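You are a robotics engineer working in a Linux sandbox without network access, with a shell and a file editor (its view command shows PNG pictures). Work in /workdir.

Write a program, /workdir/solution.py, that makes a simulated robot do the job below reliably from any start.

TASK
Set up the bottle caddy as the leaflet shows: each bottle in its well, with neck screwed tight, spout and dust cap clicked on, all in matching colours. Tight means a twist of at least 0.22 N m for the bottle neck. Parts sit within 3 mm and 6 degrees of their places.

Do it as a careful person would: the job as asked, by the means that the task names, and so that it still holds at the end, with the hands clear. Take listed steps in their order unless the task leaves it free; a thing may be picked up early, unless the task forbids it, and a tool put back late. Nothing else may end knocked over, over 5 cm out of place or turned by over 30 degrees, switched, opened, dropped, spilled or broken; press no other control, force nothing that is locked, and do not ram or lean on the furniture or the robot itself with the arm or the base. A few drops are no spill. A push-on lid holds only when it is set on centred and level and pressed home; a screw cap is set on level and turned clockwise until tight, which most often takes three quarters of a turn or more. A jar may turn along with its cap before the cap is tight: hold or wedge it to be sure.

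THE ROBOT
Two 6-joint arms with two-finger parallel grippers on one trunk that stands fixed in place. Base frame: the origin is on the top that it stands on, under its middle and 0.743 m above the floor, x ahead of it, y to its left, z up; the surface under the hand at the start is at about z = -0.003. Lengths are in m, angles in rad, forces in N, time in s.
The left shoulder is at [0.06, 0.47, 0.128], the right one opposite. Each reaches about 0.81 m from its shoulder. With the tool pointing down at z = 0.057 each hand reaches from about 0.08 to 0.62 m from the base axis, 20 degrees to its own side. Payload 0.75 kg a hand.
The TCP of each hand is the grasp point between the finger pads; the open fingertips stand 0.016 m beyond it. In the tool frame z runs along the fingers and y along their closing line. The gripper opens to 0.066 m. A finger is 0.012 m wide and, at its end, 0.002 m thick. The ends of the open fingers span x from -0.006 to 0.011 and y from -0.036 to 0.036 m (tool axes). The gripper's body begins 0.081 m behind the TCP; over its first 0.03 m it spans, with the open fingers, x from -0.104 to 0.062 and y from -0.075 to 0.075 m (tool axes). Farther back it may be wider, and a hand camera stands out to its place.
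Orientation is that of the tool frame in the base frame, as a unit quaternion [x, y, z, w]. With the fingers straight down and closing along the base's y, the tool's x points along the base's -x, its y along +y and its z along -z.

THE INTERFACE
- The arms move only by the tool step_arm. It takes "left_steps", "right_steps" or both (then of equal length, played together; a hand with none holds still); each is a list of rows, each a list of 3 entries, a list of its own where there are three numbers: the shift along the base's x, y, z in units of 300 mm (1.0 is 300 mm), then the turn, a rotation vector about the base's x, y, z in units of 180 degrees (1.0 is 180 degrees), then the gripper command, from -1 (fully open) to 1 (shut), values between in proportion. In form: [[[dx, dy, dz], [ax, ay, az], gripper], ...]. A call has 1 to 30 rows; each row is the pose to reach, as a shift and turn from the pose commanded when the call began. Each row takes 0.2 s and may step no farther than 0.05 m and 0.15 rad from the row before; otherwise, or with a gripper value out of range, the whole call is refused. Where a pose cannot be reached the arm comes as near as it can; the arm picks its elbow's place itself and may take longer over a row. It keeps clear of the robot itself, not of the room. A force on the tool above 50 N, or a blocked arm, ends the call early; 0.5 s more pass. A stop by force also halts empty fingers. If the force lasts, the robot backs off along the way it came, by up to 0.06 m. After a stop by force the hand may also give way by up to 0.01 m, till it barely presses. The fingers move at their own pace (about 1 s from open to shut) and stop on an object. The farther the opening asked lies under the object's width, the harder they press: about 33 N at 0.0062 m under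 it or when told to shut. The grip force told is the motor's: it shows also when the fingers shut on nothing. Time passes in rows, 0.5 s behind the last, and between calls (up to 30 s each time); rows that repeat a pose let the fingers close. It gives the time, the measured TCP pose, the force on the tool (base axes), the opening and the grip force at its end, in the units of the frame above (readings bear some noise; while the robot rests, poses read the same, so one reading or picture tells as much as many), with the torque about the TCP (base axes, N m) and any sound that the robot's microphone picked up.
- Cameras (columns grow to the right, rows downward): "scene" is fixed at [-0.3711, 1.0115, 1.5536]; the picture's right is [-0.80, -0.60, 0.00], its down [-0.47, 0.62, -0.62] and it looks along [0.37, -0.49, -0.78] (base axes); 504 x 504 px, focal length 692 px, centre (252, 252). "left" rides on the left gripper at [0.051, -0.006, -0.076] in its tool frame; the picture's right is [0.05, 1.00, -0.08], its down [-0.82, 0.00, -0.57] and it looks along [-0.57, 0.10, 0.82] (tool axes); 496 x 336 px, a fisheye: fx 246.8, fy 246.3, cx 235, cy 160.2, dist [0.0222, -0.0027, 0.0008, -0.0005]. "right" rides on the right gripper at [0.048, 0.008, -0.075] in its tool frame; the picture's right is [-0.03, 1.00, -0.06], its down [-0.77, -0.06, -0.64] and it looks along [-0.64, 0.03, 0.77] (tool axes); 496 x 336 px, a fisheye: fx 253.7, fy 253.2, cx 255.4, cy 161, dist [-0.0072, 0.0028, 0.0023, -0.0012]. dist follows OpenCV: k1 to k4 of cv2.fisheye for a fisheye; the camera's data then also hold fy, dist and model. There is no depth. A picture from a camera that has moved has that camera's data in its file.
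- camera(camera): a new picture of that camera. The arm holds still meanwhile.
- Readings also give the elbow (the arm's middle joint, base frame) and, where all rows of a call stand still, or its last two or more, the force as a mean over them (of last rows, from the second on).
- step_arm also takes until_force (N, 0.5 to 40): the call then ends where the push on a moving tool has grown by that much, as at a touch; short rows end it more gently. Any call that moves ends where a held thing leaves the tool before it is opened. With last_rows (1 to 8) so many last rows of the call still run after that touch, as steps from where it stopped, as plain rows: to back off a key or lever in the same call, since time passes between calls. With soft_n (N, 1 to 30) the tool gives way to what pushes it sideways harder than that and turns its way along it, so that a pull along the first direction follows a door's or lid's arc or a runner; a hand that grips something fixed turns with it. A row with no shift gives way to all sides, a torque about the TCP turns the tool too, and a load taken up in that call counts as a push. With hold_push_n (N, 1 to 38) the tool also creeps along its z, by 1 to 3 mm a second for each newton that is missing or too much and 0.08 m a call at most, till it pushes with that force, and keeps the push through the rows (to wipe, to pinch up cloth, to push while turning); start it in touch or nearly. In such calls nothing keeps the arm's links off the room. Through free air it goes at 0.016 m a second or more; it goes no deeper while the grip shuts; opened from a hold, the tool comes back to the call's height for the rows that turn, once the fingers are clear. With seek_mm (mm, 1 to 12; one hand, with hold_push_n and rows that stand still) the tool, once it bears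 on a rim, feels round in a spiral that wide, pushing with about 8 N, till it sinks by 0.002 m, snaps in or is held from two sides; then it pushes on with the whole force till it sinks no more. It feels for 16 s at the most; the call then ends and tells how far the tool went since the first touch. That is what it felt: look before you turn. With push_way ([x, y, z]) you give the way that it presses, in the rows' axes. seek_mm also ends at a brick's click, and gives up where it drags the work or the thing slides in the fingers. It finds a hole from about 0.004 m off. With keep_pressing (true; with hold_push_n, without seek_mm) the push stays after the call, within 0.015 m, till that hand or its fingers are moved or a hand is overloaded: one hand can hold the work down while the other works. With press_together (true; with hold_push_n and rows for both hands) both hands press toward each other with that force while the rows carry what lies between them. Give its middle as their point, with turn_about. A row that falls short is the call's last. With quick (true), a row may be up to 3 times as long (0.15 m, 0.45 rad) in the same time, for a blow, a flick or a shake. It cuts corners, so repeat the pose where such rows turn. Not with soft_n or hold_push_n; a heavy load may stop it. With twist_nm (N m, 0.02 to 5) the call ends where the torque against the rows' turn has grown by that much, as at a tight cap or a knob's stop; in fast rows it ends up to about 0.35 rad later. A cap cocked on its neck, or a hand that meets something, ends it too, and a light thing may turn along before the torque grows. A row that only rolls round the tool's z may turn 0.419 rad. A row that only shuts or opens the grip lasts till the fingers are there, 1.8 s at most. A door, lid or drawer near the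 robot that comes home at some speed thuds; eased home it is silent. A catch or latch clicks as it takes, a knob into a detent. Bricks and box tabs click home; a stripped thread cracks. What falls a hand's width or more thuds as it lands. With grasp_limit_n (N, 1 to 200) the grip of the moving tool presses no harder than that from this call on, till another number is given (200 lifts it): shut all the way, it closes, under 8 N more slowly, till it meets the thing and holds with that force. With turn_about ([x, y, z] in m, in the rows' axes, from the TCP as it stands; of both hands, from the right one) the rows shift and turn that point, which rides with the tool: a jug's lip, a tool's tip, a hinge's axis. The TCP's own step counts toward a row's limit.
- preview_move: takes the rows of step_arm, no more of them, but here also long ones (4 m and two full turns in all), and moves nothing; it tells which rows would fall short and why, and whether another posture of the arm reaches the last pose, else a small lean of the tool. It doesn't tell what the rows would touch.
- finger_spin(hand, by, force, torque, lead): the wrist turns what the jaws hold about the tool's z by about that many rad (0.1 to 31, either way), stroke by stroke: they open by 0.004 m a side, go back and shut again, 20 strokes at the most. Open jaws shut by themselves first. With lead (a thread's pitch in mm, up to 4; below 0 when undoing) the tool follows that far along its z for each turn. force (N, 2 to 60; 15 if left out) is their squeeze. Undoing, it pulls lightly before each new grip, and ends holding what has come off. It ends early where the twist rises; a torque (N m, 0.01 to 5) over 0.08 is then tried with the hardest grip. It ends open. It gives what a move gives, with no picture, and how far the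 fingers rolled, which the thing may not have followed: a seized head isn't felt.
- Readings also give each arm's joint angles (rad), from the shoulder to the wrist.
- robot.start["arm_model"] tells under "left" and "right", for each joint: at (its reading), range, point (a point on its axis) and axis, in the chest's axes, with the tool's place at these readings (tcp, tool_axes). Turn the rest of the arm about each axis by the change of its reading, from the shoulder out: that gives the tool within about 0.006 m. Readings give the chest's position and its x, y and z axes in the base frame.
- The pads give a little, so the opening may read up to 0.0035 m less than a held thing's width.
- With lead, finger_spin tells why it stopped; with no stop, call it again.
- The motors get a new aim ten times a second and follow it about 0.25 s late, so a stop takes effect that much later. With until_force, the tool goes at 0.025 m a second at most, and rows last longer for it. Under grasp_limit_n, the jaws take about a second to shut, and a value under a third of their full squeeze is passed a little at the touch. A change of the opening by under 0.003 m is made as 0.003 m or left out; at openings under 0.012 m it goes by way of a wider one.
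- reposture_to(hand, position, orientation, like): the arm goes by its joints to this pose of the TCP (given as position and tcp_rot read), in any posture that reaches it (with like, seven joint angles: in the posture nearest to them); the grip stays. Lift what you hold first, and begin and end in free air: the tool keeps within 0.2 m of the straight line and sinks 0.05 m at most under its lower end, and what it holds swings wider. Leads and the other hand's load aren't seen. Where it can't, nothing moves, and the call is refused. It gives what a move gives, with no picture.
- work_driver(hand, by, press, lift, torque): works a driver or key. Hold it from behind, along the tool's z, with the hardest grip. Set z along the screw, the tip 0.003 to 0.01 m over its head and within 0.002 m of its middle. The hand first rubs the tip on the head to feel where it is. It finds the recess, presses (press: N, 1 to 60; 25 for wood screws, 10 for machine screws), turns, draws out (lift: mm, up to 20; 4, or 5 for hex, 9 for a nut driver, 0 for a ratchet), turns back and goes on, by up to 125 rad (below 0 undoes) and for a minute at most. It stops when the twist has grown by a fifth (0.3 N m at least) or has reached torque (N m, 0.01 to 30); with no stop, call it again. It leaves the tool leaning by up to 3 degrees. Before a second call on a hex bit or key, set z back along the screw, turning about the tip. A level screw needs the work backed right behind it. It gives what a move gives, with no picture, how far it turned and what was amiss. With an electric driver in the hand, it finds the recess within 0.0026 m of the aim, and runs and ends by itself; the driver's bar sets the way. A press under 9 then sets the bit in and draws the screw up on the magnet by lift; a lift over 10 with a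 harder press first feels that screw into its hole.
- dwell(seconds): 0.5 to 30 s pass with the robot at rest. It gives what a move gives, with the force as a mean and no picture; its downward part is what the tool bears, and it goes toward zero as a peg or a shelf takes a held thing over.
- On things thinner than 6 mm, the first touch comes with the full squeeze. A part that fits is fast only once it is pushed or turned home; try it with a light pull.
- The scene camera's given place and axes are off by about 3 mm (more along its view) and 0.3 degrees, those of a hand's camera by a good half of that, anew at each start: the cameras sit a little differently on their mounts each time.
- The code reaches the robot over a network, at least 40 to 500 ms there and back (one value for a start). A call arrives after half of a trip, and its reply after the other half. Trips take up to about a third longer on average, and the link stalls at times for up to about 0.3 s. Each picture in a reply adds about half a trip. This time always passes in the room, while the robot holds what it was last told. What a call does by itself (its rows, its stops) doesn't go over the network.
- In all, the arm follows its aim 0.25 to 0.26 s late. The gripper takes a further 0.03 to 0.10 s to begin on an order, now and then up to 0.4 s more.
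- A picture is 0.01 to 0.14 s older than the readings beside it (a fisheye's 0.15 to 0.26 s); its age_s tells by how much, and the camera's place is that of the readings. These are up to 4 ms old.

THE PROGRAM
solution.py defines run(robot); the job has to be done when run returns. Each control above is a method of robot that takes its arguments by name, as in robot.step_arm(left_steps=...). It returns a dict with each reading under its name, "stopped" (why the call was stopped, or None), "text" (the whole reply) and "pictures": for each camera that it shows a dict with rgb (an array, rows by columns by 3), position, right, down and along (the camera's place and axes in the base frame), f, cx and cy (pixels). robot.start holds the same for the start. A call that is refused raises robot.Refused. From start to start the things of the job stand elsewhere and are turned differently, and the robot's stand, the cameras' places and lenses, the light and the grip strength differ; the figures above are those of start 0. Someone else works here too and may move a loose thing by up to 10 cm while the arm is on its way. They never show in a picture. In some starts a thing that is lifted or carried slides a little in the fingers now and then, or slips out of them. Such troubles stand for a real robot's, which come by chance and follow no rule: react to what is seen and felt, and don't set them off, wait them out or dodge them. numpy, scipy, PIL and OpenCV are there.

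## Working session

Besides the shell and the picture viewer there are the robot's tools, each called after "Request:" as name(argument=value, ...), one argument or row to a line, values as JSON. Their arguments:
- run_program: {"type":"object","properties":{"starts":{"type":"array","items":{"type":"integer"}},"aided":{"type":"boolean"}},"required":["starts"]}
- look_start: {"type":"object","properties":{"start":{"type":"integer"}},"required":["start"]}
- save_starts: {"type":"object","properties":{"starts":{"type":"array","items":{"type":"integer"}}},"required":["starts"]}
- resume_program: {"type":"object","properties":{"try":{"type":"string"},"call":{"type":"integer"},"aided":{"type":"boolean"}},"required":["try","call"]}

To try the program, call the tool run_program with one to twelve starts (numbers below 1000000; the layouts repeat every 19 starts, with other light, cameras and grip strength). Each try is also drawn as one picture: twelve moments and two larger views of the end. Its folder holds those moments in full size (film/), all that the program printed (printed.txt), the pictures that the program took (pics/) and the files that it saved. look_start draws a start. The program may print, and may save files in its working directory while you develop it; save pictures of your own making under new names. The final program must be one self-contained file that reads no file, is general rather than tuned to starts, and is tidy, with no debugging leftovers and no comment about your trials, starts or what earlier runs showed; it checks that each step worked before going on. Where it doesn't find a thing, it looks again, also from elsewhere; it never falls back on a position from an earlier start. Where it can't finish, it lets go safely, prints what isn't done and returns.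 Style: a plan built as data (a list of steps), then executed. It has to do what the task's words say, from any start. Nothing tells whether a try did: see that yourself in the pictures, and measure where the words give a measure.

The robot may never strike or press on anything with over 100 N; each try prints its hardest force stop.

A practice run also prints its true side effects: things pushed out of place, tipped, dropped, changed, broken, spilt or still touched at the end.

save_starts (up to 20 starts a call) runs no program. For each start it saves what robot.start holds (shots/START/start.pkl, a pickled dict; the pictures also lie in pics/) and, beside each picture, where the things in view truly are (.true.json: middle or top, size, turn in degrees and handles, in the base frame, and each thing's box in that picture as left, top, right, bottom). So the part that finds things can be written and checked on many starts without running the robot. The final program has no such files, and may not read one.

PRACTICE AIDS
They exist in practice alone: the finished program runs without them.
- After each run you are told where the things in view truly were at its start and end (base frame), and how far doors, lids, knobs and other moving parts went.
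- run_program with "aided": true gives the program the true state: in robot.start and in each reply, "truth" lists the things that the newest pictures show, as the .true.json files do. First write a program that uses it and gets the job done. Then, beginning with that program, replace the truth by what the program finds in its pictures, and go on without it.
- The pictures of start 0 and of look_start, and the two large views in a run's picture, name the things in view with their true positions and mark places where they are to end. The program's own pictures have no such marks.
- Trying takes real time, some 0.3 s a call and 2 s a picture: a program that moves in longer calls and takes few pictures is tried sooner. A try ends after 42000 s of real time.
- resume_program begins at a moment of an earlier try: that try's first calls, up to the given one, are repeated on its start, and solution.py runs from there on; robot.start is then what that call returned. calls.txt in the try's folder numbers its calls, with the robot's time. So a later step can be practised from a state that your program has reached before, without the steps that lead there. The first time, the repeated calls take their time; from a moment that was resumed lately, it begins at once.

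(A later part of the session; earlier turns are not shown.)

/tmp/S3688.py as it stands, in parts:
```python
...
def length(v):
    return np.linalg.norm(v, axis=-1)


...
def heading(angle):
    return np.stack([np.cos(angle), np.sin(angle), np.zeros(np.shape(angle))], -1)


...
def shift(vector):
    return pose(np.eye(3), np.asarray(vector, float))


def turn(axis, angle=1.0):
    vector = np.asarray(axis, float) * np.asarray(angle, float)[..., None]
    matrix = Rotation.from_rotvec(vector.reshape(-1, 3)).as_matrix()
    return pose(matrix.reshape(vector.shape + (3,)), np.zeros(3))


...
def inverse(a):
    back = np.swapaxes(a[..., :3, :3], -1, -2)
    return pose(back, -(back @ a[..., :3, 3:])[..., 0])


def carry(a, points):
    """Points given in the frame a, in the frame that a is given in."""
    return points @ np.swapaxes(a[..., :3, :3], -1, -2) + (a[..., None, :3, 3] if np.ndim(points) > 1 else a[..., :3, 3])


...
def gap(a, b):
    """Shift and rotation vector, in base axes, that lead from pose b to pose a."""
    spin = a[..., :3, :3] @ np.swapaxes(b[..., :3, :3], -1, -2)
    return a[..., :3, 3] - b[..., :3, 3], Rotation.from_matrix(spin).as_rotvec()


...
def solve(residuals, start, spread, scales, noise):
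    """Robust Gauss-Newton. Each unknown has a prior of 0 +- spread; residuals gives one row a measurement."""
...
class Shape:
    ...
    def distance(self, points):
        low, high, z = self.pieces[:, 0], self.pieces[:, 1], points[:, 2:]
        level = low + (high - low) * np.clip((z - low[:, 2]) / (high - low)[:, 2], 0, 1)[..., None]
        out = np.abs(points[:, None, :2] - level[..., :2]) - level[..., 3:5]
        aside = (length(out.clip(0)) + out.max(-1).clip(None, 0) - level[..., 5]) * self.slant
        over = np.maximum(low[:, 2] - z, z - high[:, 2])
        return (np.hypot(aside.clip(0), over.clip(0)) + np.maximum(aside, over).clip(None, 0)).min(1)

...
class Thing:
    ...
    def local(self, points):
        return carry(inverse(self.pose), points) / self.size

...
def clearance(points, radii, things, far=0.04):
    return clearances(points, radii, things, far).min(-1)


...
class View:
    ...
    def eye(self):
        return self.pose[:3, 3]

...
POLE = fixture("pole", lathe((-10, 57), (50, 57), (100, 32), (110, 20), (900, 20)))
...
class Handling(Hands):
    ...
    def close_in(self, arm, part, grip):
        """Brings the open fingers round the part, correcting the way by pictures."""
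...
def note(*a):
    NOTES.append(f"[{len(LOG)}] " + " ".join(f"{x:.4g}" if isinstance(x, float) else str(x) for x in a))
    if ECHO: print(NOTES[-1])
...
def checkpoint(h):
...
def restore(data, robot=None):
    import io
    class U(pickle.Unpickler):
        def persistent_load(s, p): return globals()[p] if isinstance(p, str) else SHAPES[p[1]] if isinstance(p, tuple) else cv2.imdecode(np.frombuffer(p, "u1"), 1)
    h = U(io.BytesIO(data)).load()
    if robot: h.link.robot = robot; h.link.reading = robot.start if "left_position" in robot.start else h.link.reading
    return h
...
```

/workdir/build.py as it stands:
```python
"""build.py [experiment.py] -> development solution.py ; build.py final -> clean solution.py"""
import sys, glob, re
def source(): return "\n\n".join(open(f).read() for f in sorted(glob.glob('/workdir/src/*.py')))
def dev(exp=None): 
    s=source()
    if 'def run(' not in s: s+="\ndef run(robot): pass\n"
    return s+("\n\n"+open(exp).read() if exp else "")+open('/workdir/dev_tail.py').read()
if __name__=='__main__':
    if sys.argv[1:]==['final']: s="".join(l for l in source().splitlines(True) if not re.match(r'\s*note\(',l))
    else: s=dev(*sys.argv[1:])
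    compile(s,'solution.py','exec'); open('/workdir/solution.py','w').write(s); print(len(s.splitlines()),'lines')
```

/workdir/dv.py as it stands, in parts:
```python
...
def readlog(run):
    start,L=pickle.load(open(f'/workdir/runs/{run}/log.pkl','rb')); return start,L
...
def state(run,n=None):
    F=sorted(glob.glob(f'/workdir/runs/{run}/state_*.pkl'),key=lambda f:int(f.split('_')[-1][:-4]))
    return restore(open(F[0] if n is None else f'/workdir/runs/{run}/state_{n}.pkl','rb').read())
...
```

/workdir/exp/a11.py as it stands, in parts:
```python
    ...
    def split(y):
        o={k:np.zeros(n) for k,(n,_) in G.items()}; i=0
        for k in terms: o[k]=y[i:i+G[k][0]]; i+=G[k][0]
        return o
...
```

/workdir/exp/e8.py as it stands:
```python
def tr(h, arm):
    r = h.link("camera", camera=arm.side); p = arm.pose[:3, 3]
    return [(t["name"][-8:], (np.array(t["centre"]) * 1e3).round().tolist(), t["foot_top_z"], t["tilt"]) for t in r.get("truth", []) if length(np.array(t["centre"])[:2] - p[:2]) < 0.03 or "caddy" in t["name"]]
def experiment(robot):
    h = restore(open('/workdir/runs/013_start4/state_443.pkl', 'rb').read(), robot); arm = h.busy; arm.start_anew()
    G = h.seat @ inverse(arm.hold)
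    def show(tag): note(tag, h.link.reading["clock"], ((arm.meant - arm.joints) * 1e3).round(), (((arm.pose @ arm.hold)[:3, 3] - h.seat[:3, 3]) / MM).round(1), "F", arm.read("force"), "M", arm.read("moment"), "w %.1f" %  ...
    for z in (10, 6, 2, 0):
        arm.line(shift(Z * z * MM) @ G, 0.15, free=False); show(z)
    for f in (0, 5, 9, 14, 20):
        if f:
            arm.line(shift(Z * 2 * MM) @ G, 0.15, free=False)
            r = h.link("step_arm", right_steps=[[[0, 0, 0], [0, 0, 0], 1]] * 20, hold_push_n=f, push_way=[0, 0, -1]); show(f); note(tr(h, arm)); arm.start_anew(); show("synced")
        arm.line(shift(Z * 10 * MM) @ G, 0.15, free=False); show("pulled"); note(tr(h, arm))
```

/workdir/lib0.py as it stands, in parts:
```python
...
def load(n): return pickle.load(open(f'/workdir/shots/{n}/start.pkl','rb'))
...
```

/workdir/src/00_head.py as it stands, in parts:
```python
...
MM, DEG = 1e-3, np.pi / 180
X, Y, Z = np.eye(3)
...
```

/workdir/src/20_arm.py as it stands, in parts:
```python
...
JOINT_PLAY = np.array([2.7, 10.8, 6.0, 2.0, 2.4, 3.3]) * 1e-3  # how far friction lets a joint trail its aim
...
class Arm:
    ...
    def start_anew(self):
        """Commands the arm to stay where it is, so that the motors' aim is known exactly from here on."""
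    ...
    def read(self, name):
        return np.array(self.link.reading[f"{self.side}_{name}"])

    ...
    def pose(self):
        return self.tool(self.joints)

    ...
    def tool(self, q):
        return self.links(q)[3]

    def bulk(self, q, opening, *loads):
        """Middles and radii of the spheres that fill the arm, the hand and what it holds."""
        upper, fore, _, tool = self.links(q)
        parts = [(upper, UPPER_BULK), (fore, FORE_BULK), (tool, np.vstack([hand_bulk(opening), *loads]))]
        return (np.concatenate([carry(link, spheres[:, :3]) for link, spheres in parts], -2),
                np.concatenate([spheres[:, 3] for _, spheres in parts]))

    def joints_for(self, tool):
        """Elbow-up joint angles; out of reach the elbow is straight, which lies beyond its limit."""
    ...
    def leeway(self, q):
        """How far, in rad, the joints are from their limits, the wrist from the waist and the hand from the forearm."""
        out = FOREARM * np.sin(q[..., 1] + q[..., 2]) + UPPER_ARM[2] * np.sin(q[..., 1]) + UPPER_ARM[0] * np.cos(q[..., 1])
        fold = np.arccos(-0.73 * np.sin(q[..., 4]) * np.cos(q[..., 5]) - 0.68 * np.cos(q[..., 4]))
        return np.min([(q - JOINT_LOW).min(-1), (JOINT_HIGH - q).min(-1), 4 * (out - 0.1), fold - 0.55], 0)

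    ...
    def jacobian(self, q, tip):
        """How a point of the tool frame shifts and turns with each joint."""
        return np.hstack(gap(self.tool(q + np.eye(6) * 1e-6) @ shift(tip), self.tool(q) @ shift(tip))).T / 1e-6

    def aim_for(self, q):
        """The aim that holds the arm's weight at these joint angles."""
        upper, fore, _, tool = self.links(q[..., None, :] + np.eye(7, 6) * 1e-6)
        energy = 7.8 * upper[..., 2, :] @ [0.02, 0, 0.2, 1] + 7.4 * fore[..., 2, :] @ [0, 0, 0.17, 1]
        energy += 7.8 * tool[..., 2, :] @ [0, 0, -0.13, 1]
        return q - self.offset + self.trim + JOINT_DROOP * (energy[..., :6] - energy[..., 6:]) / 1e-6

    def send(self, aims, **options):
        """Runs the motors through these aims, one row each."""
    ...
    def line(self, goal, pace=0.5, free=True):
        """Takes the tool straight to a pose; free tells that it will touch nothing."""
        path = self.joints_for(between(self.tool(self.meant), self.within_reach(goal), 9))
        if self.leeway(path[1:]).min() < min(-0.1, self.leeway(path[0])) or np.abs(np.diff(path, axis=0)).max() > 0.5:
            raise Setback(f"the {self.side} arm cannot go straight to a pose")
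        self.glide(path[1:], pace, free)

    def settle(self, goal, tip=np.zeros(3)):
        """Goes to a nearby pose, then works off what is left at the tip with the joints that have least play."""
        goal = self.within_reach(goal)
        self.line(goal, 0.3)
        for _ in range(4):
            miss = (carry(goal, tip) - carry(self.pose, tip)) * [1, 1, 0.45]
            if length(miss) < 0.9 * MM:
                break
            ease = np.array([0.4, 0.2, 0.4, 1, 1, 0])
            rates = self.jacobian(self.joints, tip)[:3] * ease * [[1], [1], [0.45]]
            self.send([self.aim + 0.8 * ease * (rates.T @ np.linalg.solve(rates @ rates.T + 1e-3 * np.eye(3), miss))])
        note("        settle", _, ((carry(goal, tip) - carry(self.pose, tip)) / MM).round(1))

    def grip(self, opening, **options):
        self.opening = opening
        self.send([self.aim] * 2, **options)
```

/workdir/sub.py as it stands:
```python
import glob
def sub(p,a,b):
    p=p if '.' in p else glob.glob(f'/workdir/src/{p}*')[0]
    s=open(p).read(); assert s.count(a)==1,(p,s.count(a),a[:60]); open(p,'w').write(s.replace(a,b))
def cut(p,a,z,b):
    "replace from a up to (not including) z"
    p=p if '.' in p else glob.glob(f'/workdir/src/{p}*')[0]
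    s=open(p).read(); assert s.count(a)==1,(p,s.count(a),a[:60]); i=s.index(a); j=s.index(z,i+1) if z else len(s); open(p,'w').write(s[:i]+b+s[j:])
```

```bash
cd /workdir && grep -v glide runs/019_start4/notes.txt | cut -c1-300 | head -60
```

```text
[2] 10 934.3 [ 0.  1. -1.  2.  3.  1.] [ 0.4  0.3 10.3] F [0.7 4.2 1.9] M [-0.05  0.11 -0.05] w 24.7 33.0
[3] 6 935.6 [ 1.  3. -7.  4.  5. -5.] [ 0.6 -0.1  5.9] F [-0.1  3.   2.7] M [-0.08  0.14 -0.2 ] w 24.7 33.1
[4] 2 936.8 [-1.  2. -5. 10.  2. -4.] [0.5 0.  3.3] F [  0.  -12.3  -0.9] M [ 0.08 -0.11  0.19] w 24.7 33.2
[5] 0 938 [-1.  4. -2.  8.  1. -0.] [0.3 0.1 3.2] F [-0.5 -4.8  1.5] M [ 0.04 -0.04  0.04] w 24.7 33.2
[6] pulled 939.5 [-1.  1.  6.  4. -5.  2.] [ 0.2 -0.1 13.3] F [-0.4 -6.4 -2.4] M [ 0.11 -0.13  0.2 ] w 24.7 33.1
[7] [('e bottle', [301.0, 127.0, 74.0], [0.016, 0.131], 0), ('tle neck', [301.0, 127.0, 144.0], [0.12, 0.169], 0), ('ur spout', [303.0, 127.0, 198.0], [0.168, 0.228], 3)]
[9] 5 945.7 [ -3.   3. -17.  27.  11. -17.] [0.7 0.9 2.6] F [0.2 9.9 7. ] M [-0.11 -0.11 -0.18] w 24.7 33.1
[10] [('e bottle', [302.0, 128.0, 74.0], [0.016, 0.131], 0), ('tle neck', [302.0, 128.0, 144.0], [0.119, 0.169], 0), ('ur spout', [303.0, 128.0, 187.0], [0.157, 0.216], 1)]
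[11] synced 946.7 [-0.  0. -2.  3.  0. -1.] [0.9 0.7 2.6] F [ 0.1 -1.5  0.5] M [ 0.01  0.03 -0.04] w 24.7 33.1
[12] pulled 948.1 [-2.  2. -9. 10.  3. -4.] [-0.4 -0.   9.7] F [ 0.3 -6.4 -2.6] M [ 0.08 -0.09  0.19] w 24.7 32.4
[13] [('e bottle', [302.0, 128.0, 74.0], [0.016, 0.131], 0), ('tle neck', [302.0, 128.0, 144.0], [0.12, 0.169], 0), ('ur spout', [302.0, 128.0, 194.0], [0.165, 0.224], 2)]
[15] 9 954.4 [ -4.   5. -31.  41.  21. -37.] [0.9 1.7 1.9] F [-0.4  6.8 11.3] M [-0.15 -0.09 -0.24] w 24.7 33.0
[16] [('e bottle', [302.0, 129.0, 74.0], [0.016, 0.132], 0), ('tle neck', [302.0, 129.0, 144.0], [0.119, 0.169], 0), ('ur spout', [303.0, 129.0, 187.0], [0.157, 0.216], 1)]
[17] synced 955.4 [-0.  1. -1.  3. -0. -0.] [1.2 1.5 2.3] F [-0.1  0.2  0.2] M [0.03 0.04 0.07] w 24.7 32.9
[18] pulled 957.1 [-1.  4. -3.  8.  3. -5.] [ 0.1  0.5 12.8] F [ -1.3 -13.3  -1.1] M [ 0.11 -0.05  0.14] w 24.7 33.5
[19] [('e bottle', [302.0, 129.0, 74.0], [0.016, 0.131], 0), ('tle neck', [302.0, 129.0, 144.0], [0.12, 0.169], 0), ('ur spout', [303.0, 128.0, 197.0], [0.167, 0.227], 2)]
[21] 14 963.3 [ -4.  15. -57.  59.  41. -66.] [1.3 2.7 2.3] F [-1.2  4.9 16. ] M [-0.17 -0.13 -0.28] w 24.7 33.2
[22] [('e bottle', [302.0, 129.0, 74.0], [0.016, 0.132], 0), ('tle neck', [302.0, 129.0, 144.0], [0.119, 0.17], 0), ('ur spout', [303.0, 129.0, 187.0], [0.157, 0.216], 1)]
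[23] synced 964.3 [-0. -1. -0.  4. -1. -0.] [1.6 2.6 2.6] F [-0.5 -1.   0.4] M [0.06 0.08 0.11] w 24.7 33.0
[24] pulled 966.2 [-1.  4. -0.  1.  3.  5.] [-0.7  0.7 12.4] F [ -0.7 -13.   -1.6] M [ 0.14 -0.07  0.23] w 24.7 33.1
[25] [('e bottle', [302.0, 128.0, 74.0], [0.016, 0.131], 0), ('tle neck', [302.0, 128.0, 144.0], [0.12, 0.169], 0), ('ur spout', [302.0, 128.0, 197.0], [0.167, 0.227], 3)]
[27] 20 972.6 [  -5.   17.  -78.   89.   58. -106.] [2.6 4.2 1.2] F [-2.8  0.5 21.4] M [-0.14 -0.29 -0.27] w 24.4 33.1
[28] [('e bottle', [302.0, 129.0, 74.0], [0.016, 0.132], 1), ('tle neck', [303.0, 130.0, 144.0], [0.119, 0.17], 1), ('ur spout', [304.0, 130.0, 187.0], [0.157, 0.216], 1)]
[29] synced 973.6 [-0.  1. -1.  6.  0. -1.] [3.2 4.1 2.4] F [-0.1  0.5  1.6] M [0.03 0.01 0.06] w 24.4 33.3
[30] pulled 975.7 [ 0.  5. -2.  2.  3.  3.] [ 0.4  0.1 12.6] F [ -1.3 -13.9  -1.4] M [ 0.14 -0.06  0.2 ] w 24.4 33.1
[31] [('e bottle', [302.0, 128.0, 74.0], [0.016, 0.131], 0), ('tle neck', [302.0, 128.0, 144.0], [0.12, 0.169], 0), ('ur spout', [303.0, 128.0, 198.0], [0.168, 0.229], 5)]
[31] real 91.2 cpu 0.2085
```

```bash
cd /workdir && python3 - <<'E'
s=open('exp/e8.py').read()
s=s[:s.index("def experiment")]+'''def experiment(robot):
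    h = restore(open('/workdir/runs/013_start4/state_451.pkl', 'rb').read(), robot)
    for a in h.arms: a.start_anew()
    arm = h.arms[0]; part = h.room.parts["spout", "green"]
    part.pose = pose(np.eye(3), part.pose[:3, 3]); grip = turn(Z, -1.0) @ shift(Z * 0.026) @ turn(Y, np.pi)
    h.close_in(arm, part, grip); arm.grip(0.0, grasp_limit_n=200); arm.start_anew(); G = arm.pose; note(tr(h, arm)); note(checkpoint(h))
    def show(tag): note("S", tag, ((arm.pose - G)[2, 3] / MM).round(1), arm.read("force")[2], arm.read("moment")[2])
    def go(zs):
        for z in zs:
            arm.send([arm.aim_for(arm.joints_for(shift(Z * z * MM) @ G))]); show(z)
            if arm.read("force")[2] > 27: break
        note(tr(h, arm)); return z
    def twist(z):
        for a in (0.04, 0.1, 0.05, 0.05):
            arm.send([arm.aim_for(arm.joints_for(shift(Z * z * MM) @ G @ turn(Z, a)))]); show("twist")
    twist(0); go(np.arange(0, 15, 1.)); z = go(np.arange(6, -40, -1.)); go([z / 2, 0]); twist(0); go(np.arange(0, 22, 1.))
'''
open('exp/e8.py','w').write(s)
E
python3 build.py exp/e8.py
```

```text
1466 lines
```

Request:
resume_program(
  try="013_start4",
  call=450,
  aided=true,
)

```text
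start 4: the program ran to its end; ended at 1031 s after 100 calls; force stops 0; side effects: pb lime neck is still touched; pb lime spout is still touched; picture: runs/020_start4/film.png
truly, at the start (base frame, m): lime bottle middle [0.549, 0.468, 0.054], turned 155.0 degrees; orange bottle middle [0.447, 0.275, 0.054], turned 54.0 degrees; hibiscus bottle middle [0.589, 0.264, 0.054], turned -151.0 degrees; agave bottle middle [0.419, -0.002, 0.054], turned -9.0 degrees; copper jigger middle [0.182, -0.057, 0.043], turned 99.0 degrees; bottle neck middle [0.527, -0.433, 0.022], turned -64.0 degrees; pour spout middle [0.228, -0.474, 0.009], turned 11.0 degrees; dust cap middle [0.17, 0.253, 0.005], turned 85.0 degrees; bottle neck middle [0.275, -0.58, 0.022], turned -72.0 degrees; pour spout middle [0.31, -0.477, 0.01], turned -15.0 degrees; dust cap middle [0.303, 0.212, 0.005], turned 75.0 degrees; bottle neck middle [0.558, -0.301, 0.022], turned -5.0 degrees; pour spout middle [0.323, -0.296, 0.01], turned 157.0 degrees; dust cap middle [0.538, 0.324, 0.005], turned 110.0 degrees; bottle neck middle [0.078, -0.284, 0.022], turned 168.0 degrees; pour spout middle [0.082, -0.218, 0.01], turned 177.0 degrees
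truly, at the end (base frame, m): lime bottle middle [0.301, 0.128, 0.096], turned 90.0 degrees; orange bottle middle [0.299, 0.043, 0.074], turned -93.0 degrees; hibiscus bottle middle [0.298, -0.041, 0.074], turned 178.0 degrees; agave bottle middle [0.295, -0.126, 0.074], turned -2.0 degrees; copper jigger middle [0.182, -0.057, 0.043], turned 99.0 degrees; bottle neck middle [0.3, 0.129, 0.167], turned 156.0 degrees; pour spout middle [0.3, 0.128, 0.21], turned -173.0 degrees; dust cap middle [0.17, 0.253, 0.005], turned 85.0 degrees; bottle neck middle [0.299, 0.043, 0.149], turned 19.0 degrees; pour spout middle [0.31, -0.477, 0.01], turned -15.0 degrees; dust cap middle [0.303, 0.212, 0.005], turned 75.0 degrees; bottle neck middle [0.298, -0.041, 0.146], turned -63.0 degrees; pour spout middle [0.323, -0.296, 0.01], turned 157.0 degrees; dust cap middle [0.538, 0.324, 0.005], turned 110.0 degrees; bottle neck middle [0.295, -0.126, 0.147], turned 61.0 degrees; pour spout middle [0.082, -0.218, 0.01], turned 177.0 degrees
```

```bash
cd /workdir && grep -v glide runs/020_start4/notes.txt | cut -c1-300 | sed 's/^\[[0-9]*\] S /|/' | tr '\n' ' ' | sed 's/ \[\([0-9]*\)\] /\n[\1] /g'
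```

```text
[6]     refit green spout 1 0.43 [-1.2 -0.5  0.5] [-0.   0.  -0.3] #0
[8]     refit green spout 1 0.39 [-0.4  0.   0.3] [-0.  -0.   0.5] #1
[9]         settle 0 [ 0.1 -0.2  0.9]
[10]     refit green spout 2 0.42 [ 0.3 -0.2 -0.8] [-0.  -0.   0.4] #2
[11]         settle 0 [-0.1 -0.5 -0.6]
[12]     refit green spout 2 0.52 [ 0.2 -0.2 -0.5] [ 0.  -0.   0.8] #3
[15] [('e bottle', [301.0, 127.0, 74.0], [0.016, 0.132], 0), ('tle neck', [301.0, 128.0, 144.0], [0.119, 0.17], 0), ('ur spout', [301.0, 128.0, 187.0], [0.158, 0.216], 0)]
[15] checkpoint 15 |twist 0 0.9 0.03 |twist 0 -0.7 0 |twist 0 3.3 -0.02 |twist 0 3.3 -0.03 |0 0.1 0.2 0.02 |1 -0.1 -1.7 -0.02 |2 0.5 -2.8 0 |3 0.7 -4.2 -0.03 |4 2 -4.9 -0.01 |5 3.3 -3.5 0.01 |6 3.3 -2.9 0 |7 4.6 -3.5 -0.01 |8 5.8 -3.8 0 |9 6.8 -3.6 -0.02 |10 6.8 -4.5 0 |11 8.4 -3 0.03 |12 8.8 -3.1 0.02 |13 10.4 -2.7 -0.03 |14 10.5 -3.9 -0.02
[35] [('e bottle', [301.0, 128.0, 74.0], [0.016, 0.131], 0), ('tle neck', [301.0, 128.0, 144.0], [0.12, 0.169], 0), ('ur spout', [300.0, 129.0, 197.0], [0.168, 0.227], 1)] |6 7.4 2.9 -0.02 |5 7.3 3 -0.01 |4 5.3 2.6 0.03 |3 5.3 1.9 -0.03 |2 3.7 2.4 0 |1 3.7 2 0.01 |0 3.2 2.5 -0.01 |-1 2.7 3.1 -0.01 |-2 2.6 2.5 0.02 |-3 0.1 2.4 -0.01 |-4 0.1 5.4 -0.01 |-5 0 8.9 0.03 |-6 -0 9.3 0.02 |-7 -0.2 11.7 -0.07 |-8 0.2 10.2 0.03 |-9 0.2 11.9 -0.01 |-10 -0.3 13.5 0.01 |-11 -0.3 13.8 0.03 |-12 -0.3 13.4 -0.01 |-13 -0.2 15.3 -0.03 |-14 -0.1 16.1 0.01 |-15 -0.3 16.5 0.01 |-16 -0.2 18.8 0.02 |-17 -0.5 18.3 -0.02 |-18 -0.4 18.9 -0.01 |-19 -0.1 20.9 0.03 |-20 -0.6 22.1 0.02 |-21 -0.1 21.4 0.02 |-22 -0.1 23 0.04 |-23 -0.4 24.7 0.04 |-24 -1.2 25 -0.01 |-25 -1.8 25.4 -0.01 |-26 -1.9 25.4 -0.04 |-27 -1.8 29.2 0
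[70] [('e bottle', [302.0, 127.0, 74.0], [0.016, 0.132], 1), ('tle neck', [302.0, 126.0, 144.0], [0.119, 0.17], 1), ('ur spout', [303.0, 125.0, 187.0], [0.157, 0.216], 1)] |-13.5 -1.6 8.9 0.03 |0 1.4 -3.8 -0.02
[73] [('e bottle', [300.0, 129.0, 76.0], [0.018, 0.134], 1), ('tle neck', [300.0, 129.0, 147.0], [0.122, 0.172], 0), ('ur spout', [300.0, 129.0, 190.0], [0.16, 0.22], 3)] |twist 1.9 -1.4 0.07 |twist 1.9 -0.7 0.03 |twist 1.9 -1.6 0.01 |twist 1.9 -2.2 -0.04 |0 1.9 -0.4 -0.02 |1 1.9 -5.2 -0.07 |2 2 -5 -0.03 |3 3.9 -3.9 -0.03 |4 5.7 -4.2 -0.01 |5 5.8 -3.9 0 |6 7.6 -3.3 0 |7 7.7 -3.1 -0.02 |8 9.8 -4.9 0.02 |9 9.8 -3.5 0.02 |10 10.3 -4.5 0.04 |11 10.3 -4 -0.02 |12 11.5 -4.2 0 |13 12.5 -4.9 -0.03 |14 13.3 -3.9 0.01 |15 14 -5.1 -0.03 |16 16 -5.5 0 |17 16.1 -4.6 0.01 |18 17.5 -5.1 -0.03 |19 18.3 -4.1 -0.02 |20 20.9 -3.9 -0.02 |21 21.3 -5.3 -0.04
[100] [('e bottle', [301.0, 128.0, 96.0], [0.038, 0.154], 1), ('tle neck', [300.0, 129.0, 167.0], [0.141, 0.192], 1), ('ur spout', [300.0, 128.0, 210.0], [0.18, 0.24], 2)]
[100] real 161.3 cpu 0.5001 
```

```bash
cd /workdir && python3 - <<'E'
s=open('exp/e8.py').read()
s=s[:s.index("    part.pose = pose(np.eye(3)")]+'''    part.pose = pose(np.eye(3), part.pose[:3, 3]); grip = turn(Z, -1.0) @ shift(Z * 0.044) @ turn(Y, np.pi) @ shift(-X * 0.003)
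    h.close_in(arm, part, grip); arm.grip(0.0, grasp_limit_n=10); arm.start_anew(); G = arm.pose; note(tr(h, arm)); note(checkpoint(h))
    def show(tag): note("S", tag, ((arm.pose - G)[:3, 3] / MM).round(1), arm.read("force"), arm.width)
    for f in (0, 5, 10, 16, 22, 28, 38):
        if f:
            arm.line(G, 0.15, free=False)
            r = h.link("step_arm", left_steps=[[[0, 0, 0], [0, 0, 0], 1]] * 20, hold_push_n=f, push_way=[0, 0, -1]); show(f); note(tr(h, arm)); arm.start_anew()
        arm.line(shift(Z * 5 * MM) @ G, 0.15, free=False); show("pulled"); note(tr(h, arm))
'''
open('exp/e8.py','w').write(s)
E
python3 build.py exp/e8.py
```

```text
1462 lines
```

Request:
resume_program(
  try="013_start4",
  call=450,
  aided=true,
)

```text
start 4: the program ran to its end; ended at 1020 s after 53 calls; force stops 0; side effects: pb lime spout is still touched; picture: runs/021_start4/film.png
truly, at the start (base frame, m): lime bottle middle [0.549, 0.468, 0.054], turned 155.0 degrees; orange bottle middle [0.447, 0.275, 0.054], turned 54.0 degrees; hibiscus bottle middle [0.589, 0.264, 0.054], turned -151.0 degrees; agave bottle middle [0.419, -0.002, 0.054], turned -9.0 degrees; copper jigger middle [0.182, -0.057, 0.043], turned 99.0 degrees; bottle neck middle [0.527, -0.433, 0.022], turned -64.0 degrees; pour spout middle [0.228, -0.474, 0.009], turned 11.0 degrees; dust cap middle [0.17, 0.253, 0.005], turned 85.0 degrees; bottle neck middle [0.275, -0.58, 0.022], turned -72.0 degrees; pour spout middle [0.31, -0.477, 0.01], turned -15.0 degrees; dust cap middle [0.303, 0.212, 0.005], turned 75.0 degrees; bottle neck middle [0.558, -0.301, 0.022], turned -5.0 degrees; pour spout middle [0.323, -0.296, 0.01], turned 157.0 degrees; dust cap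 middle [0.538, 0.324, 0.005], turned 110.0 degrees; bottle neck middle [0.078, -0.284, 0.022], turned 168.0 degrees; pour spout middle [0.082, -0.218, 0.01], turned 177.0 degrees
truly, at the end (base frame, m): lime bottle middle [0.3, 0.128, 0.08], turned 89.0 degrees; orange bottle middle [0.299, 0.043, 0.074], turned -93.0 degrees; hibiscus bottle middle [0.298, -0.041, 0.074], turned 178.0 degrees; agave bottle middle [0.295, -0.126, 0.074], turned -2.0 degrees; copper jigger middle [0.182, -0.057, 0.043], turned 99.0 degrees; bottle neck middle [0.3, 0.128, 0.15], turned 154.0 degrees; pour spout middle [0.3, 0.128, 0.192], turned -170.0 degrees; dust cap middle [0.17, 0.253, 0.005], turned 85.0 degrees; bottle neck middle [0.299, 0.043, 0.149], turned 19.0 degrees; pour spout middle [0.31, -0.477, 0.01], turned -15.0 degrees; dust cap middle [0.303, 0.212, 0.005], turned 75.0 degrees; bottle neck middle [0.298, -0.041, 0.146], turned -63.0 degrees; pour spout middle [0.323, -0.296, 0.01], turned 157.0 degrees; dust cap middle [0.538, 0.324, 0.005], turned 110.0 degrees; bottle neck middle [0.295, -0.126, 0.147], turned 61.0 degrees; pour spout middle [0.082, -0.218, 0.01], turned 177.0 degrees
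```

```bash
cd /workdir && grep -v "glide\|refit\|settle" runs/021_start4/notes.txt | cut -c1-300 | sed 's/^\[[0-9]*\] S /|/' | tr '\n' ' ' | sed 's/ \[\([0-9]*\)\] /\n[\1] /g'
```

```text
[15] [('e bottle', [301.0, 127.0, 74.0], [0.016, 0.132], 0), ('tle neck', [301.0, 128.0, 144.0], [0.119, 0.169], 0), ('ur spout', [300.0, 128.0, 187.0], [0.158, 0.216], 0)]
[15] checkpoint 15 |pulled [ 0.1 -0.1  5. ] [-2.7  2.8 -2.9] 0.0094
[17] [('e bottle', [301.0, 128.0, 74.0], [0.016, 0.131], 0), ('tle neck', [301.0, 128.0, 144.0], [0.119, 0.169], 0), ('ur spout', [301.0, 128.0, 192.0], [0.163, 0.221], 0)] |5 [ 0.6 -0.5 -0.3] [ 2.6 -3.8  8.6] 0.0094
[20] [('e bottle', [301.0, 127.0, 74.0], [0.016, 0.131], 0), ('tle neck', [301.0, 127.0, 144.0], [0.119, 0.169], 0), ('ur spout', [301.0, 127.0, 187.0], [0.157, 0.216], 0)] |pulled [-0.2  0.7  3.4] [-2.6  4.8 -3.4] 0.0094
[23] [('e bottle', [301.0, 128.0, 74.0], [0.016, 0.132], 0), ('tle neck', [300.0, 128.0, 145.0], [0.119, 0.17], 0), ('ur spout', [300.0, 129.0, 191.0], [0.161, 0.22], 1)] |10 [ 0.9 -0.9 -0.4] [ 2.6 -3.4 13. ] 0.0094
[26] [('e bottle', [301.0, 127.0, 74.0], [0.016, 0.131], 0), ('tle neck', [301.0, 127.0, 144.0], [0.119, 0.169], 0), ('ur spout', [301.0, 127.0, 187.0], [0.157, 0.216], 0)] |pulled [-0.7 -0.1  4.7] [-4.3  6.1 -3.6] 0.0094
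[29] [('e bottle', [300.0, 128.0, 74.0], [0.016, 0.132], 1), ('tle neck', [300.0, 128.0, 145.0], [0.119, 0.17], 1), ('ur spout', [300.0, 128.0, 192.0], [0.162, 0.222], 1)] |16 [ 1.3 -1.2 -1.3] [ 1.2 -2.  19.1] 0.0094
[32] [('e bottle', [301.0, 127.0, 74.0], [0.016, 0.131], 0), ('tle neck', [301.0, 127.0, 144.0], [0.119, 0.169], 0), ('ur spout', [302.0, 126.0, 186.0], [0.157, 0.216], 0)] |pulled [0.4 0.3 4.3] [-4.2  6.7 -3. ] 0.0094
[35] [('e bottle', [301.0, 128.0, 74.0], [0.016, 0.132], 1), ('tle neck', [300.0, 128.0, 145.0], [0.119, 0.17], 1), ('ur spout', [300.0, 128.0, 192.0], [0.162, 0.222], 2)]
[37]    robot: step_arm ['heard: snap'] |22 [ 1.6 -0.5 -1.8] [ 0.7  1.  25.9] 0.0094
[38] [('e bottle', [302.0, 127.0, 74.0], [0.016, 0.131], 0), ('tle neck', [302.0, 127.0, 144.0], [0.119, 0.169], 0), ('ur spout', [302.0, 127.0, 185.0], [0.156, 0.215], 0)] |pulled [-0.5  0.3  3.2] [-4.2  6.3 -4.3] 0.0094
[41] [('e bottle', [300.0, 128.0, 79.0], [0.021, 0.137], 0), ('tle neck', [300.0, 128.0, 150.0], [0.125, 0.175], 0), ('ur spout', [300.0, 128.0, 191.0], [0.162, 0.22], 0)] |28 [ 1.2 -0.4 -2. ] [ 0.6  0.5 30.9] 0.0094
[44] [('e bottle', [301.0, 127.0, 74.0], [0.016, 0.131], 0), ('tle neck', [302.0, 127.0, 144.0], [0.119, 0.169], 0), ('ur spout', [302.0, 127.0, 185.0], [0.156, 0.215], 0)] |pulled [ 0.2 -0.2  4.2] [-3.3  6.3 -3.4] 0.0094
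[47] [('e bottle', [301.0, 128.0, 80.0], [0.022, 0.137], 0), ('tle neck', [300.0, 128.0, 150.0], [0.125, 0.175], 0), ('ur spout', [300.0, 128.0, 192.0], [0.162, 0.221], 0)] |38 [ 2.3 -1.4 -2.2] [-1.1  1.4 40.6] 0.0094
[50] [('e bottle', [302.0, 127.0, 74.0], [0.016, 0.132], 1), ('tle neck', [303.0, 126.0, 144.0], [0.119, 0.17], 1), ('ur spout', [303.0, 126.0, 185.0], [0.156, 0.215], 1)] |pulled [-0.2  0.3  4.2] [-4.4  6.2 -4.2] 0.0094
[53] [('e bottle', [300.0, 128.0, 80.0], [0.022, 0.137], 0), ('tle neck', [300.0, 128.0, 150.0], [0.125, 0.175], 0), ('ur spout', [300.0, 128.0, 192.0], [0.162, 0.221], 0)]
[53] real 162.3 cpu 0.5103 
```

```bash
cd /workdir && python3 - <<'E'
s=open('exp/e8.py').read()
s=s[:s.index("def experiment")]+'''def experiment(robot):
    h = restore(open('/workdir/runs/013_start4/state_443.pkl', 'rb').read(), robot); arm = h.busy; arm.start_anew()
    G0 = shift([0.0004, 0, 0.003]) @ h.seat @ inverse(arm.hold); tip = arm.hold[:3, 3]
    def show(tag): note("S", tag, h.link.reading["clock"], ((carry(arm.pose, tip) - carry(G0, tip)) / MM).round(1), arm.read("force")[2])
    for k, off in enumerate([(1.5, 0), (0, 1.5), (2.8, 0), (2.8, 0), (0, -2.8), (0, -2.8), (-2.5, 2.5), (-2.5, 2.5)]):
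        G = shift(np.r_[off, 0] * MM) @ G0; note("OFF", off)
        arm.line(shift(Z * 0.028) @ G); arm.settle(shift(Z * 0.016) @ G, tip); show("up")
        for z in (12, 9, 6): arm.line(shift(Z * z * MM) @ G, 0.15, free=False)
        show("touch")
        if k % 2:
            h.link("step_arm", right_steps=[[[0, 0, 0], [0, 0, 0], 1]] * 10, hold_push_n=6, push_way=[0, 0, -1], seek_mm=5); show("seek"); arm.start_anew()
        else:
            J = np.linalg.pinv(arm.jacobian(arm.meant, tip))[:, :2]; base = arm.aim_for(arm.meant); A = []; last = np.zeros(6)
            for a in np.linspace(0, 1, 25):
                d = J @ (heading(a * 6 * np.pi)[:2] * 4 * MM * min(a * 1.2, 6 * (1 - a))); arm.lead = np.clip(arm.lead + 4 * (d - last), -JOINT_PLAY, JOINT_PLAY); arm.lead[1] = JOINT_PLAY[1]; last = d
                A.append(base + d + arm.lead)
            arm.send(A); show("wiggle")
            arm.line(shift(-Z * 2 * MM) @ G, 0.15, free=False); show("on")
        note(tr(h, arm)[1:])
        arm.line(shift(Z * 0.02) @ arm.pose, 0.3)
'''
open('exp/e8.py','w').write(s)
from sub import *
sub('20','''            self.send([self.aim + 0.8 * ease * (rates.T @ np.linalg.solve(rates @ rates.T + 1e-3 * np.eye(3), miss))])''','''            step = 0.8 * ease * (rates.T @ np.linalg.solve(rates @ rates.T + 1e-3 * np.eye(3), miss))
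            self.trim += step
            self.send([self.aim + step])''')
E
python3 build.py exp/e8.py
```

```text
1472 lines
```

Request:
resume_program(
  try="013_start4",
  call=442,
  aided=true,
)

```text
start 4: the program ran to its end; ended at 1122 s after 91 calls; force stops 0; side effects: pb lime spout is still touched; picture: runs/022_start4/film.png
truly, at the start (base frame, m): lime bottle middle [0.549, 0.468, 0.054], turned 155.0 degrees; orange bottle middle [0.447, 0.275, 0.054], turned 54.0 degrees; hibiscus bottle middle [0.589, 0.264, 0.054], turned -151.0 degrees; agave bottle middle [0.419, -0.002, 0.054], turned -9.0 degrees; copper jigger middle [0.182, -0.057, 0.043], turned 99.0 degrees; bottle neck middle [0.527, -0.433, 0.022], turned -64.0 degrees; pour spout middle [0.228, -0.474, 0.009], turned 11.0 degrees; dust cap middle [0.17, 0.253, 0.005], turned 85.0 degrees; bottle neck middle [0.275, -0.58, 0.022], turned -72.0 degrees; pour spout middle [0.31, -0.477, 0.01], turned -15.0 degrees; dust cap middle [0.303, 0.212, 0.005], turned 75.0 degrees; bottle neck middle [0.558, -0.301, 0.022], turned -5.0 degrees; pour spout middle [0.323, -0.296, 0.01], turned 157.0 degrees; dust cap middle [0.538, 0.324, 0.005], turned 110.0 degrees; bottle neck middle [0.078, -0.284, 0.022], turned 168.0 degrees; pour spout middle [0.082, -0.218, 0.01], turned 177.0 degrees
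truly, at the end (base frame, m): lime bottle middle [0.301, 0.127, 0.074], turned 89.0 degrees; orange bottle middle [0.299, 0.043, 0.074], turned -93.0 degrees; hibiscus bottle middle [0.298, -0.041, 0.074], turned 178.0 degrees; agave bottle middle [0.295, -0.126, 0.074], turned -2.0 degrees; copper jigger middle [0.182, -0.057, 0.043], turned 99.0 degrees; bottle neck middle [0.301, 0.127, 0.144], turned 154.0 degrees; pour spout middle [0.301, 0.125, 0.203], turned -172.0 degrees; dust cap middle [0.17, 0.253, 0.005], turned 85.0 degrees; bottle neck middle [0.299, 0.043, 0.149], turned 19.0 degrees; pour spout middle [0.31, -0.477, 0.01], turned -15.0 degrees; dust cap middle [0.303, 0.212, 0.005], turned 75.0 degrees; bottle neck middle [0.298, -0.041, 0.146], turned -63.0 degrees; dust cap middle [0.538, 0.324, 0.005], turned 110.0 degrees; bottle neck middle [0.295, -0.126, 0.147], turned 61.0 degrees; pour spout middle [0.082, -0.218, 0.01], turned 177.0 degrees; dust cap middle [0.195, 0.469, 0.005], turned -162.0 degrees
```

```bash
cd /workdir && cat > sh.sh <<'E'
grep -v "glide\|refit\|settle" runs/$1/notes.txt | cut -c1-300 | sed 's/^\[[0-9]*\] S /|/' | tr '\n' ' ' | sed 's/ \[\([0-9]*\)\] /\n[\1] /g'
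E
sh sh.sh 022_start4
```

```text
[1] OFF (1.5, 0) |up 939.3 [ 2.2 -0.1 14. ] 0.1 |touch 943 [0.2 0.2 4.4] 1.4 |wiggle 948.6 [-1.8  1.9  5.2] -2.2 |on 950 [-1.6  2.9  0. ] 4.9
[13] [('tle neck', [301.0, 130.0, 145.0], [0.119, 0.17], 1), ('ur spout', [301.0, 130.0, 187.0], [0.158, 0.217], 1)]
[14] OFF (0, 1.5) |up 955.7 [-0.4  1.4 16. ] 2.3 |touch 959.4 [0.3 1.2 7.5] 2.3
[21]    robot: step_arm ['the right tool went since the first touch: [0.004, -0.0028, -0.0002]'] |seek 977.4 [ 5.9 -0.1 -0.4] 9.2
[23] [('tle neck', [306.0, 127.0, 145.0], [0.119, 0.172], 3), ('ur spout', [309.0, 127.0, 188.0], [0.158, 0.218], 2)]
[24] OFF (2.8, 0) |up 983.6 [ 2.8 -0.4 17.4] 1.9 |touch 987.3 [2.2 0.5 6.8] 1.6 |wiggle 992.9 [1.4 1.2 4.7] -2.5 |on 994.3 [ 1.3  1.5 -0.6] 2.9
[32] [('tle neck', [303.0, 129.0, 145.0], [0.119, 0.17], 1), ('ur spout', [304.0, 129.0, 187.0], [0.157, 0.217], 2)]
[33] OFF (2.8, 0) |up 1003 [ 3.6 -0.2 15.2] -1.8 |touch 1006 [ 4.  -0.3 10.8] 2.4
[43]    robot: step_arm ['the right tool went since the first touch: [-0.0047, -0.0056, -0.0012]'] |seek 1024 [-0.4 -5.   9.3] 4.2
[45] [('tle neck', [301.0, 124.0, 145.0], [0.119, 0.171], 2), ('ur spout', [300.0, 122.0, 198.0], [0.166, 0.229], 11)]
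[46] OFF (0, -2.8) |up 1030 [ 0.  -3.5 17.1] 2 |touch 1034 [ 1.4 -2.6 10.8] 6.5 |wiggle 1040 [-0.3 -1.6  9.7] 0 |on 1041 [ 0.4 -0.5  9.3] 10.6
[54] [('tle neck', [302.0, 129.0, 144.0], [0.119, 0.169], 0), ('ur spout', [301.0, 127.0, 198.0], [0.166, 0.229], 13)]
[55] OFF (0, -2.8) |up 1050 [ 0.9 -3.1 13.7] -4.8 |touch 1053 [ 2.3 -3.3 10.7] 1.8
[65]    robot: step_arm ['the right tool went since the first touch: [-0.0001, -0.0055, -0.0004]'] |seek 1071 [ 2.8 -8.  10.5] 8.9
[67] [('tle neck', [302.0, 123.0, 145.0], [0.119, 0.171], 2), ('ur spout', [303.0, 119.0, 199.0], [0.167, 0.23], 13)]
[68] OFF (-2.5, 2.5) |up 1078 [-2.7  3.  16.9] -2.9 |touch 1082 [-3.9  2.8  3.9] -0.5 |wiggle 1087 [-2.7  2.9  3.9] -1.4 |on 1089 [-2.1  4.1 -1.4] 7.7
[77] [('tle neck', [301.0, 130.0, 145.0], [0.119, 0.17], 1), ('ur spout', [301.0, 132.0, 187.0], [0.157, 0.217], 2)]
[78] OFF (-2.5, 2.5) |up 1097 [-2.6  3.1 17.6] 0.8 |touch 1101 [-2.8  2.1 10.4] 0.3
[88]    robot: step_arm ['the right tool went since the first touch: [0.001, -0.0045, -0.0002]'] |seek 1119 [-0.9 -1.6 -1.7] 9.5
[90] [('tle neck', [301.0, 126.0, 145.0], [0.119, 0.17], 1), ('ur spout', [301.0, 125.0, 187.0], [0.158, 0.217], 0)]
[91] real 353.3 cpu 0.4827 
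```

```bash
cd /workdir && cat > /tmp/a.py <<'E'
from dv import *
for run in sorted(glob.glob('runs/0*/log.pkl')):
    run=run.split('/')[1]; st,L=readlog(run); last=-9
    for i,(n,k,o,t) in enumerate(L):
        if not isinstance(o,str) and 'out of reach' in o['text'] and n=='step_arm':
            if i-last>12:
                side='right' if 'right_steps' in k else 'left'
                print(run,i+1,side,[l for l in o['text'].split('\n') if 'out of reach' in l][0][55:150],o[side+'_position'],np.delete(o[side+'_joint angles'],2))
            last=i
h=state('013_start4',402); st,L=readlog('013_start4'); a=h.arms[1]; h.link.reading=L[413][2]
P,R=a.bulk(a.joints,0.04); loc=P-a.shoulder*[1,1,0]
for p,r in list(zip(loc,R))[9:26]: print((p*1e3).round(),r*1e3,round((length(p[:2])-r)*1e3))
print(a.pose)
E
./py /tmp/a.py
```

```text
Traceback (most recent call last):
  File "/tmp/a.py", line 3, in <module>
    run=run.split('/')[1]; st,L=readlog(run); last=-9
                                ~~~~~~~^^^^^
  File "/workdir/dv.py", line 12, in readlog
    start,L=pickle.load(open(f'/workdir/runs/{run}/log.pkl','rb')); return start,L
    ^^^^^^^
ValueError: too many values to unpack (expected 2)
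```

```bash
cd /workdir && sed -i "s#sorted(glob.glob('runs/0\*/log.pkl'))#[f for f in sorted(glob.glob('runs/0*/log.pkl')) if f>'runs/007']#" /tmp/a.py && ./py /tmp/a.py
```

```text
008_start4 103 left n: row 1 (row 1: the arm can't take that pose from this posture; short by 0.0 m and 0.052 rad) [0.3073, 0.1276, 0.1136] [0.939 0.251 1.627 0.012 1.243 0.939]
013_start4 414 right an: row 2 (row 2: the arm would meet the robot's body; short by 0.004 m and 0.0 rad) [0.2285, -0.4734, 0.0277] [-0.417 -0.234  2.632  0.405  0.976 -2.48 ]
[224. -17. 119.] 18.000000000000004 206
[194. -22. 119.] 18.000000000000004 178
[165. -28. 119.] 18.000000000000004 149
[135. -33. 119.] 18.000000000000004 121
[106. -39. 119.] 18.000000000000004 95
[227. -35. 111.] 18.000000000000004 212
[198. -40. 111.] 18.000000000000004 184
[168. -46. 111.] 18.000000000000004 156
[139. -52. 111.] 18.000000000000004 130
[109. -57. 111.] 18.000000000000004 105
[166. -33. 141.] 36.00000000000001 133
[152.  38. 171.] 34.0 123
[159.   4. 167.] 28.0 131
[175. -81.  89.] 23.0 170
[174. -76. 119.] 22.0 168
[171. -59. 168.] 38.0 143
[174. -76. 209.] 42.0 148
[[ 0.1716 -0.9823 -0.0747  0.2196]
 [-0.9064 -0.1871  0.3786 -0.4717]
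 [-0.3859  0.0027 -0.9225  0.0294]
 [ 0.      0.      0.      1.    ]]
```

```bash
cd /workdir && cat > exp/e9.py <<'E'
def experiment(robot):
    h = restore(open('/workdir/runs/013_start4/state_68.pkl', 'rb').read(), robot); rng = np.random.default_rng(0); D = []
    for arm in h.arms:
        arm.start_anew(); own = [t for t in h.room.fixtures if t.kind == "base"][arm.side == "right"]
        for thing, c in ((own, arm.shoulder * [1, 1, 0]), (POLE, np.zeros(3))):
            n = 0
            while n < 90:
                T = shift(c + heading(rng.uniform(-2, 2)) * rng.uniform(0.06, 0.25) + Z * rng.choice([0.012, 0.02, 0.07, 0.15])) @ turn(Z, rng.uniform(-4, 4)) @ turn(Y, np.pi + rng.uniform(-.8, .8))
                q = arm.joints_for(T); g = clearance(*arm.bulk(q, 0.066), [thing], 0.1)
                if arm.leeway(q) < 0.05 or not -0.005 < g < 0.055 or abs(q[5]) > 2.7: continue
                W = arm.tool(np.linspace(arm.aim, q - [0, 0.3, 0.3, 0, 0, 0], 6)[1:]); m, s = gap(np.array([*W, T]), arm.tool(arm.aim))
                r = robot.preview_move(**{arm.side + "_steps": [[(a / .3).tolist(), (b / np.pi).tolist(), -1] for a, b in zip(m, s)]}); n += 1
                D.append((arm.side, thing.kind, q, g, r["text"]))
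    pickle.dump(D, open("probe.pkl", "wb"))
E
python3 build.py exp/e9.py
```

```text
1463 lines
```

Request:
resume_program(
  try="013_start4",
  call=67,
)

```text
start 4: the program ran to its end; ended at 170 s after 362 calls; force stops 0; side effects: none; picture: runs/023_start4/film.png
truly, at the start (base frame, m): lime bottle middle [0.549, 0.468, 0.054], turned 155.0 degrees; orange bottle middle [0.447, 0.275, 0.054], turned 54.0 degrees; hibiscus bottle middle [0.589, 0.264, 0.054], turned -151.0 degrees; agave bottle middle [0.419, -0.002, 0.054], turned -9.0 degrees; copper jigger middle [0.182, -0.057, 0.043], turned 99.0 degrees; bottle neck middle [0.527, -0.433, 0.022], turned -64.0 degrees; pour spout middle [0.228, -0.474, 0.009], turned 11.0 degrees; dust cap middle [0.17, 0.253, 0.005], turned 85.0 degrees; bottle neck middle [0.275, -0.58, 0.022], turned -72.0 degrees; pour spout middle [0.31, -0.477, 0.01], turned -15.0 degrees; dust cap middle [0.303, 0.212, 0.005], turned 75.0 degrees; bottle neck middle [0.558, -0.301, 0.022], turned -5.0 degrees; pour spout middle [0.323, -0.296, 0.01], turned 157.0 degrees; dust cap middle [0.538, 0.324, 0.005], turned 110.0 degrees; bottle neck middle [0.078, -0.284, 0.022], turned 168.0 degrees; pour spout middle [0.082, -0.218, 0.01], turned 177.0 degrees
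truly, at the end (base frame, m): lime bottle middle [0.549, 0.468, 0.054], turned 155.0 degrees; orange bottle middle [0.447, 0.275, 0.054], turned 54.0 degrees; hibiscus bottle middle [0.589, 0.264, 0.054], turned -151.0 degrees; agave bottle middle [0.419, -0.002, 0.054], turned -9.0 degrees; copper jigger middle [0.182, -0.057, 0.043], turned 99.0 degrees; bottle neck middle [0.527, -0.433, 0.022], turned -64.0 degrees; pour spout middle [0.228, -0.474, 0.009], turned 11.0 degrees; dust cap middle [0.17, 0.253, 0.005], turned 85.0 degrees; bottle neck middle [0.275, -0.58, 0.022], turned -72.0 degrees; pour spout middle [0.31, -0.477, 0.01], turned -15.0 degrees; dust cap middle [0.303, 0.212, 0.005], turned 75.0 degrees; bottle neck middle [0.558, -0.301, 0.022], turned -5.0 degrees; pour spout middle [0.323, -0.296, 0.01], turned 157.0 degrees; dust cap middle [0.538, 0.324, 0.005], turned 110.0 degrees; bottle neck middle [0.078, -0.284, 0.022], turned 168.0 degrees; pour spout middle [0.082, -0.218, 0.01], turned 177.0 degrees
```

```bash
cd /workdir && cat > /tmp/a.py <<'E'
from dv import *
D=pickle.load(open('runs/023_start4/probe.pkl','rb')); h=state('013_start4',68)
for kind in('base','pole'):
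    R=sorted([d for d in D if d[1]==kind],key=lambda d:d[3]); out=[]
    for s,k,q,g,t in R:
        a=h.arms[s=='right']; th=POLE if k=='pole' else [t for t in h.room.fixtures if t.kind=='base'][s=='right']; P,Rr=a.bulk(q,.066); d=th.shape.distance(th.local(P))-1.15*Rr; i=d.argmin()
        out.append('%.0f'%(g*1e3)+('X(%d,z%d)'%(i,P[i,2]*1e3) if 'body' in t else '?' if 'short' in t else ''))
    print(kind,' '.join(out))
print({d[4][:150] for d in D[:12]})
E
./py /tmp/a.py
```

```text
base -5X(46,z2) -5 -5X(48,z5) -5X(29,z4) -4X(45,z9) -4? -4? -3 -2 -1X(47,z4) -1 -0X(22,z92) -0X(42,z59) -0X(61,z77) -0 -0 -0 0X(42,z67) 0X(45,z8) 1? 2X(18,z151) 2 3X(22,z168) 3 3 3X(14,z73) 3X(26,z7) 3X(22,z158) 3? 4 4X(61,z124) 4X(61,z133) 4? 4? 5X(18,z88) 5X(34,z16) 5? 6 6X(61,z112) 6X(20,z54) 7 8 8X(53,z15) 9X(20,z79) 9? 9X(61,z129) 10 11X(31,z12) 11X(35,z16) 12X(43,z68) 12 12X(42,z130) 12? 13X(33,z18) 14X(50,z18) 14 14 14 14 14X(42,z133) 14 14 15X(37,z23) 15 15 15 15? 15X(52,z17) 16 16X(33,z14) 16 17? 17 19? 19 20 20X(45,z64) 21 21 21 21X(60,z128) 21X(32,z18) 22 22X(55,z22) 22? 22X(20,z84) 23X(20,z98) 23 23 23 24 24? 24 24 25? 25? 25 26? 26 26 27 27? 27 28? 29 30 30 30? 32 32 33 33 33? 33? 34 34 35 35? 35 35 36X(18,z82) 37 37 37 38 38 39 39 39 39 39 39 39 40 40 41? 41? 41? 41 42 43 44 44 45 45 46 46 46 46 46 47 47 47 48? 48 48 48? 48 48 48 49 49 49 49 50 50 51 51 51 51 52 52 52 52? 53 53 54? 54 54 55
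pole -5X(60,z72) -5? -5X(37,z46) -4 -3 -3? -2? -2 -2 -2 -2? -1X(26,z2) -0 -0 0? 1X(20,z253) 1 1X(42,z78) 1 2? 3 3X(38,z54) 3? 3 3X(42,z83) 4? 4? 4X(56,z54) 4 5 5 5 5? 5 5 5? 7 8? 8 8 8X(39,z192) 9 9 10? 10 10? 11 11 11 11? 11? 11 12 12 13? 13? 14 14 15? 15? 15 15 16? 16 17? 17 17 17 18X(61,z83) 18 18 18 18 19X(61,z81) 20 20 21? 21 22 23 23 23 24 24 24 24 24 25 25? 25 25 26 26 26? 26? 27 27 27 28 28 28? 28 29 29 29 29 29 29 29 29? 31 31? 31X(42,z82) 31 32 32 33 33? 33? 34? 34 34 34 34 34 34 35 35 35 36? 36 36 36 37 37? 37 38? 38 39 39 41 42 42? 42? 42 43 43? 43 44 44? 45? 46 47 47 47? 47 47? 48 48? 49 49 49 49? 49 50 50 50 50 50 51 51? 51 52 53? 54 54 54? 54? 55 55
{'every row is in reach', "left hand would fall short: row 6 (row 6: the arm would meet the robot's body; short by 0.009 m and 0.035 rad; no clear posture reaches the last pose ", 'left hand would fall short: row 5, 6 (row 5: joint 6 at its end (1 is at the shoulder); short by 0.025 m and 1.117 rad; no clear posture reaches the l', "left hand would fall short: row 6 (row 6: the arm would meet the robot's body; short by 0.021 m and 0.087 rad; no clear posture reaches the last pose ", 'left hand would fall short: row 5, 6 (row 5: joint 6 at its end (1 is at the shoulder); short by 0.008 m and 0.297 rad; no clear posture reaches the l'}
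```

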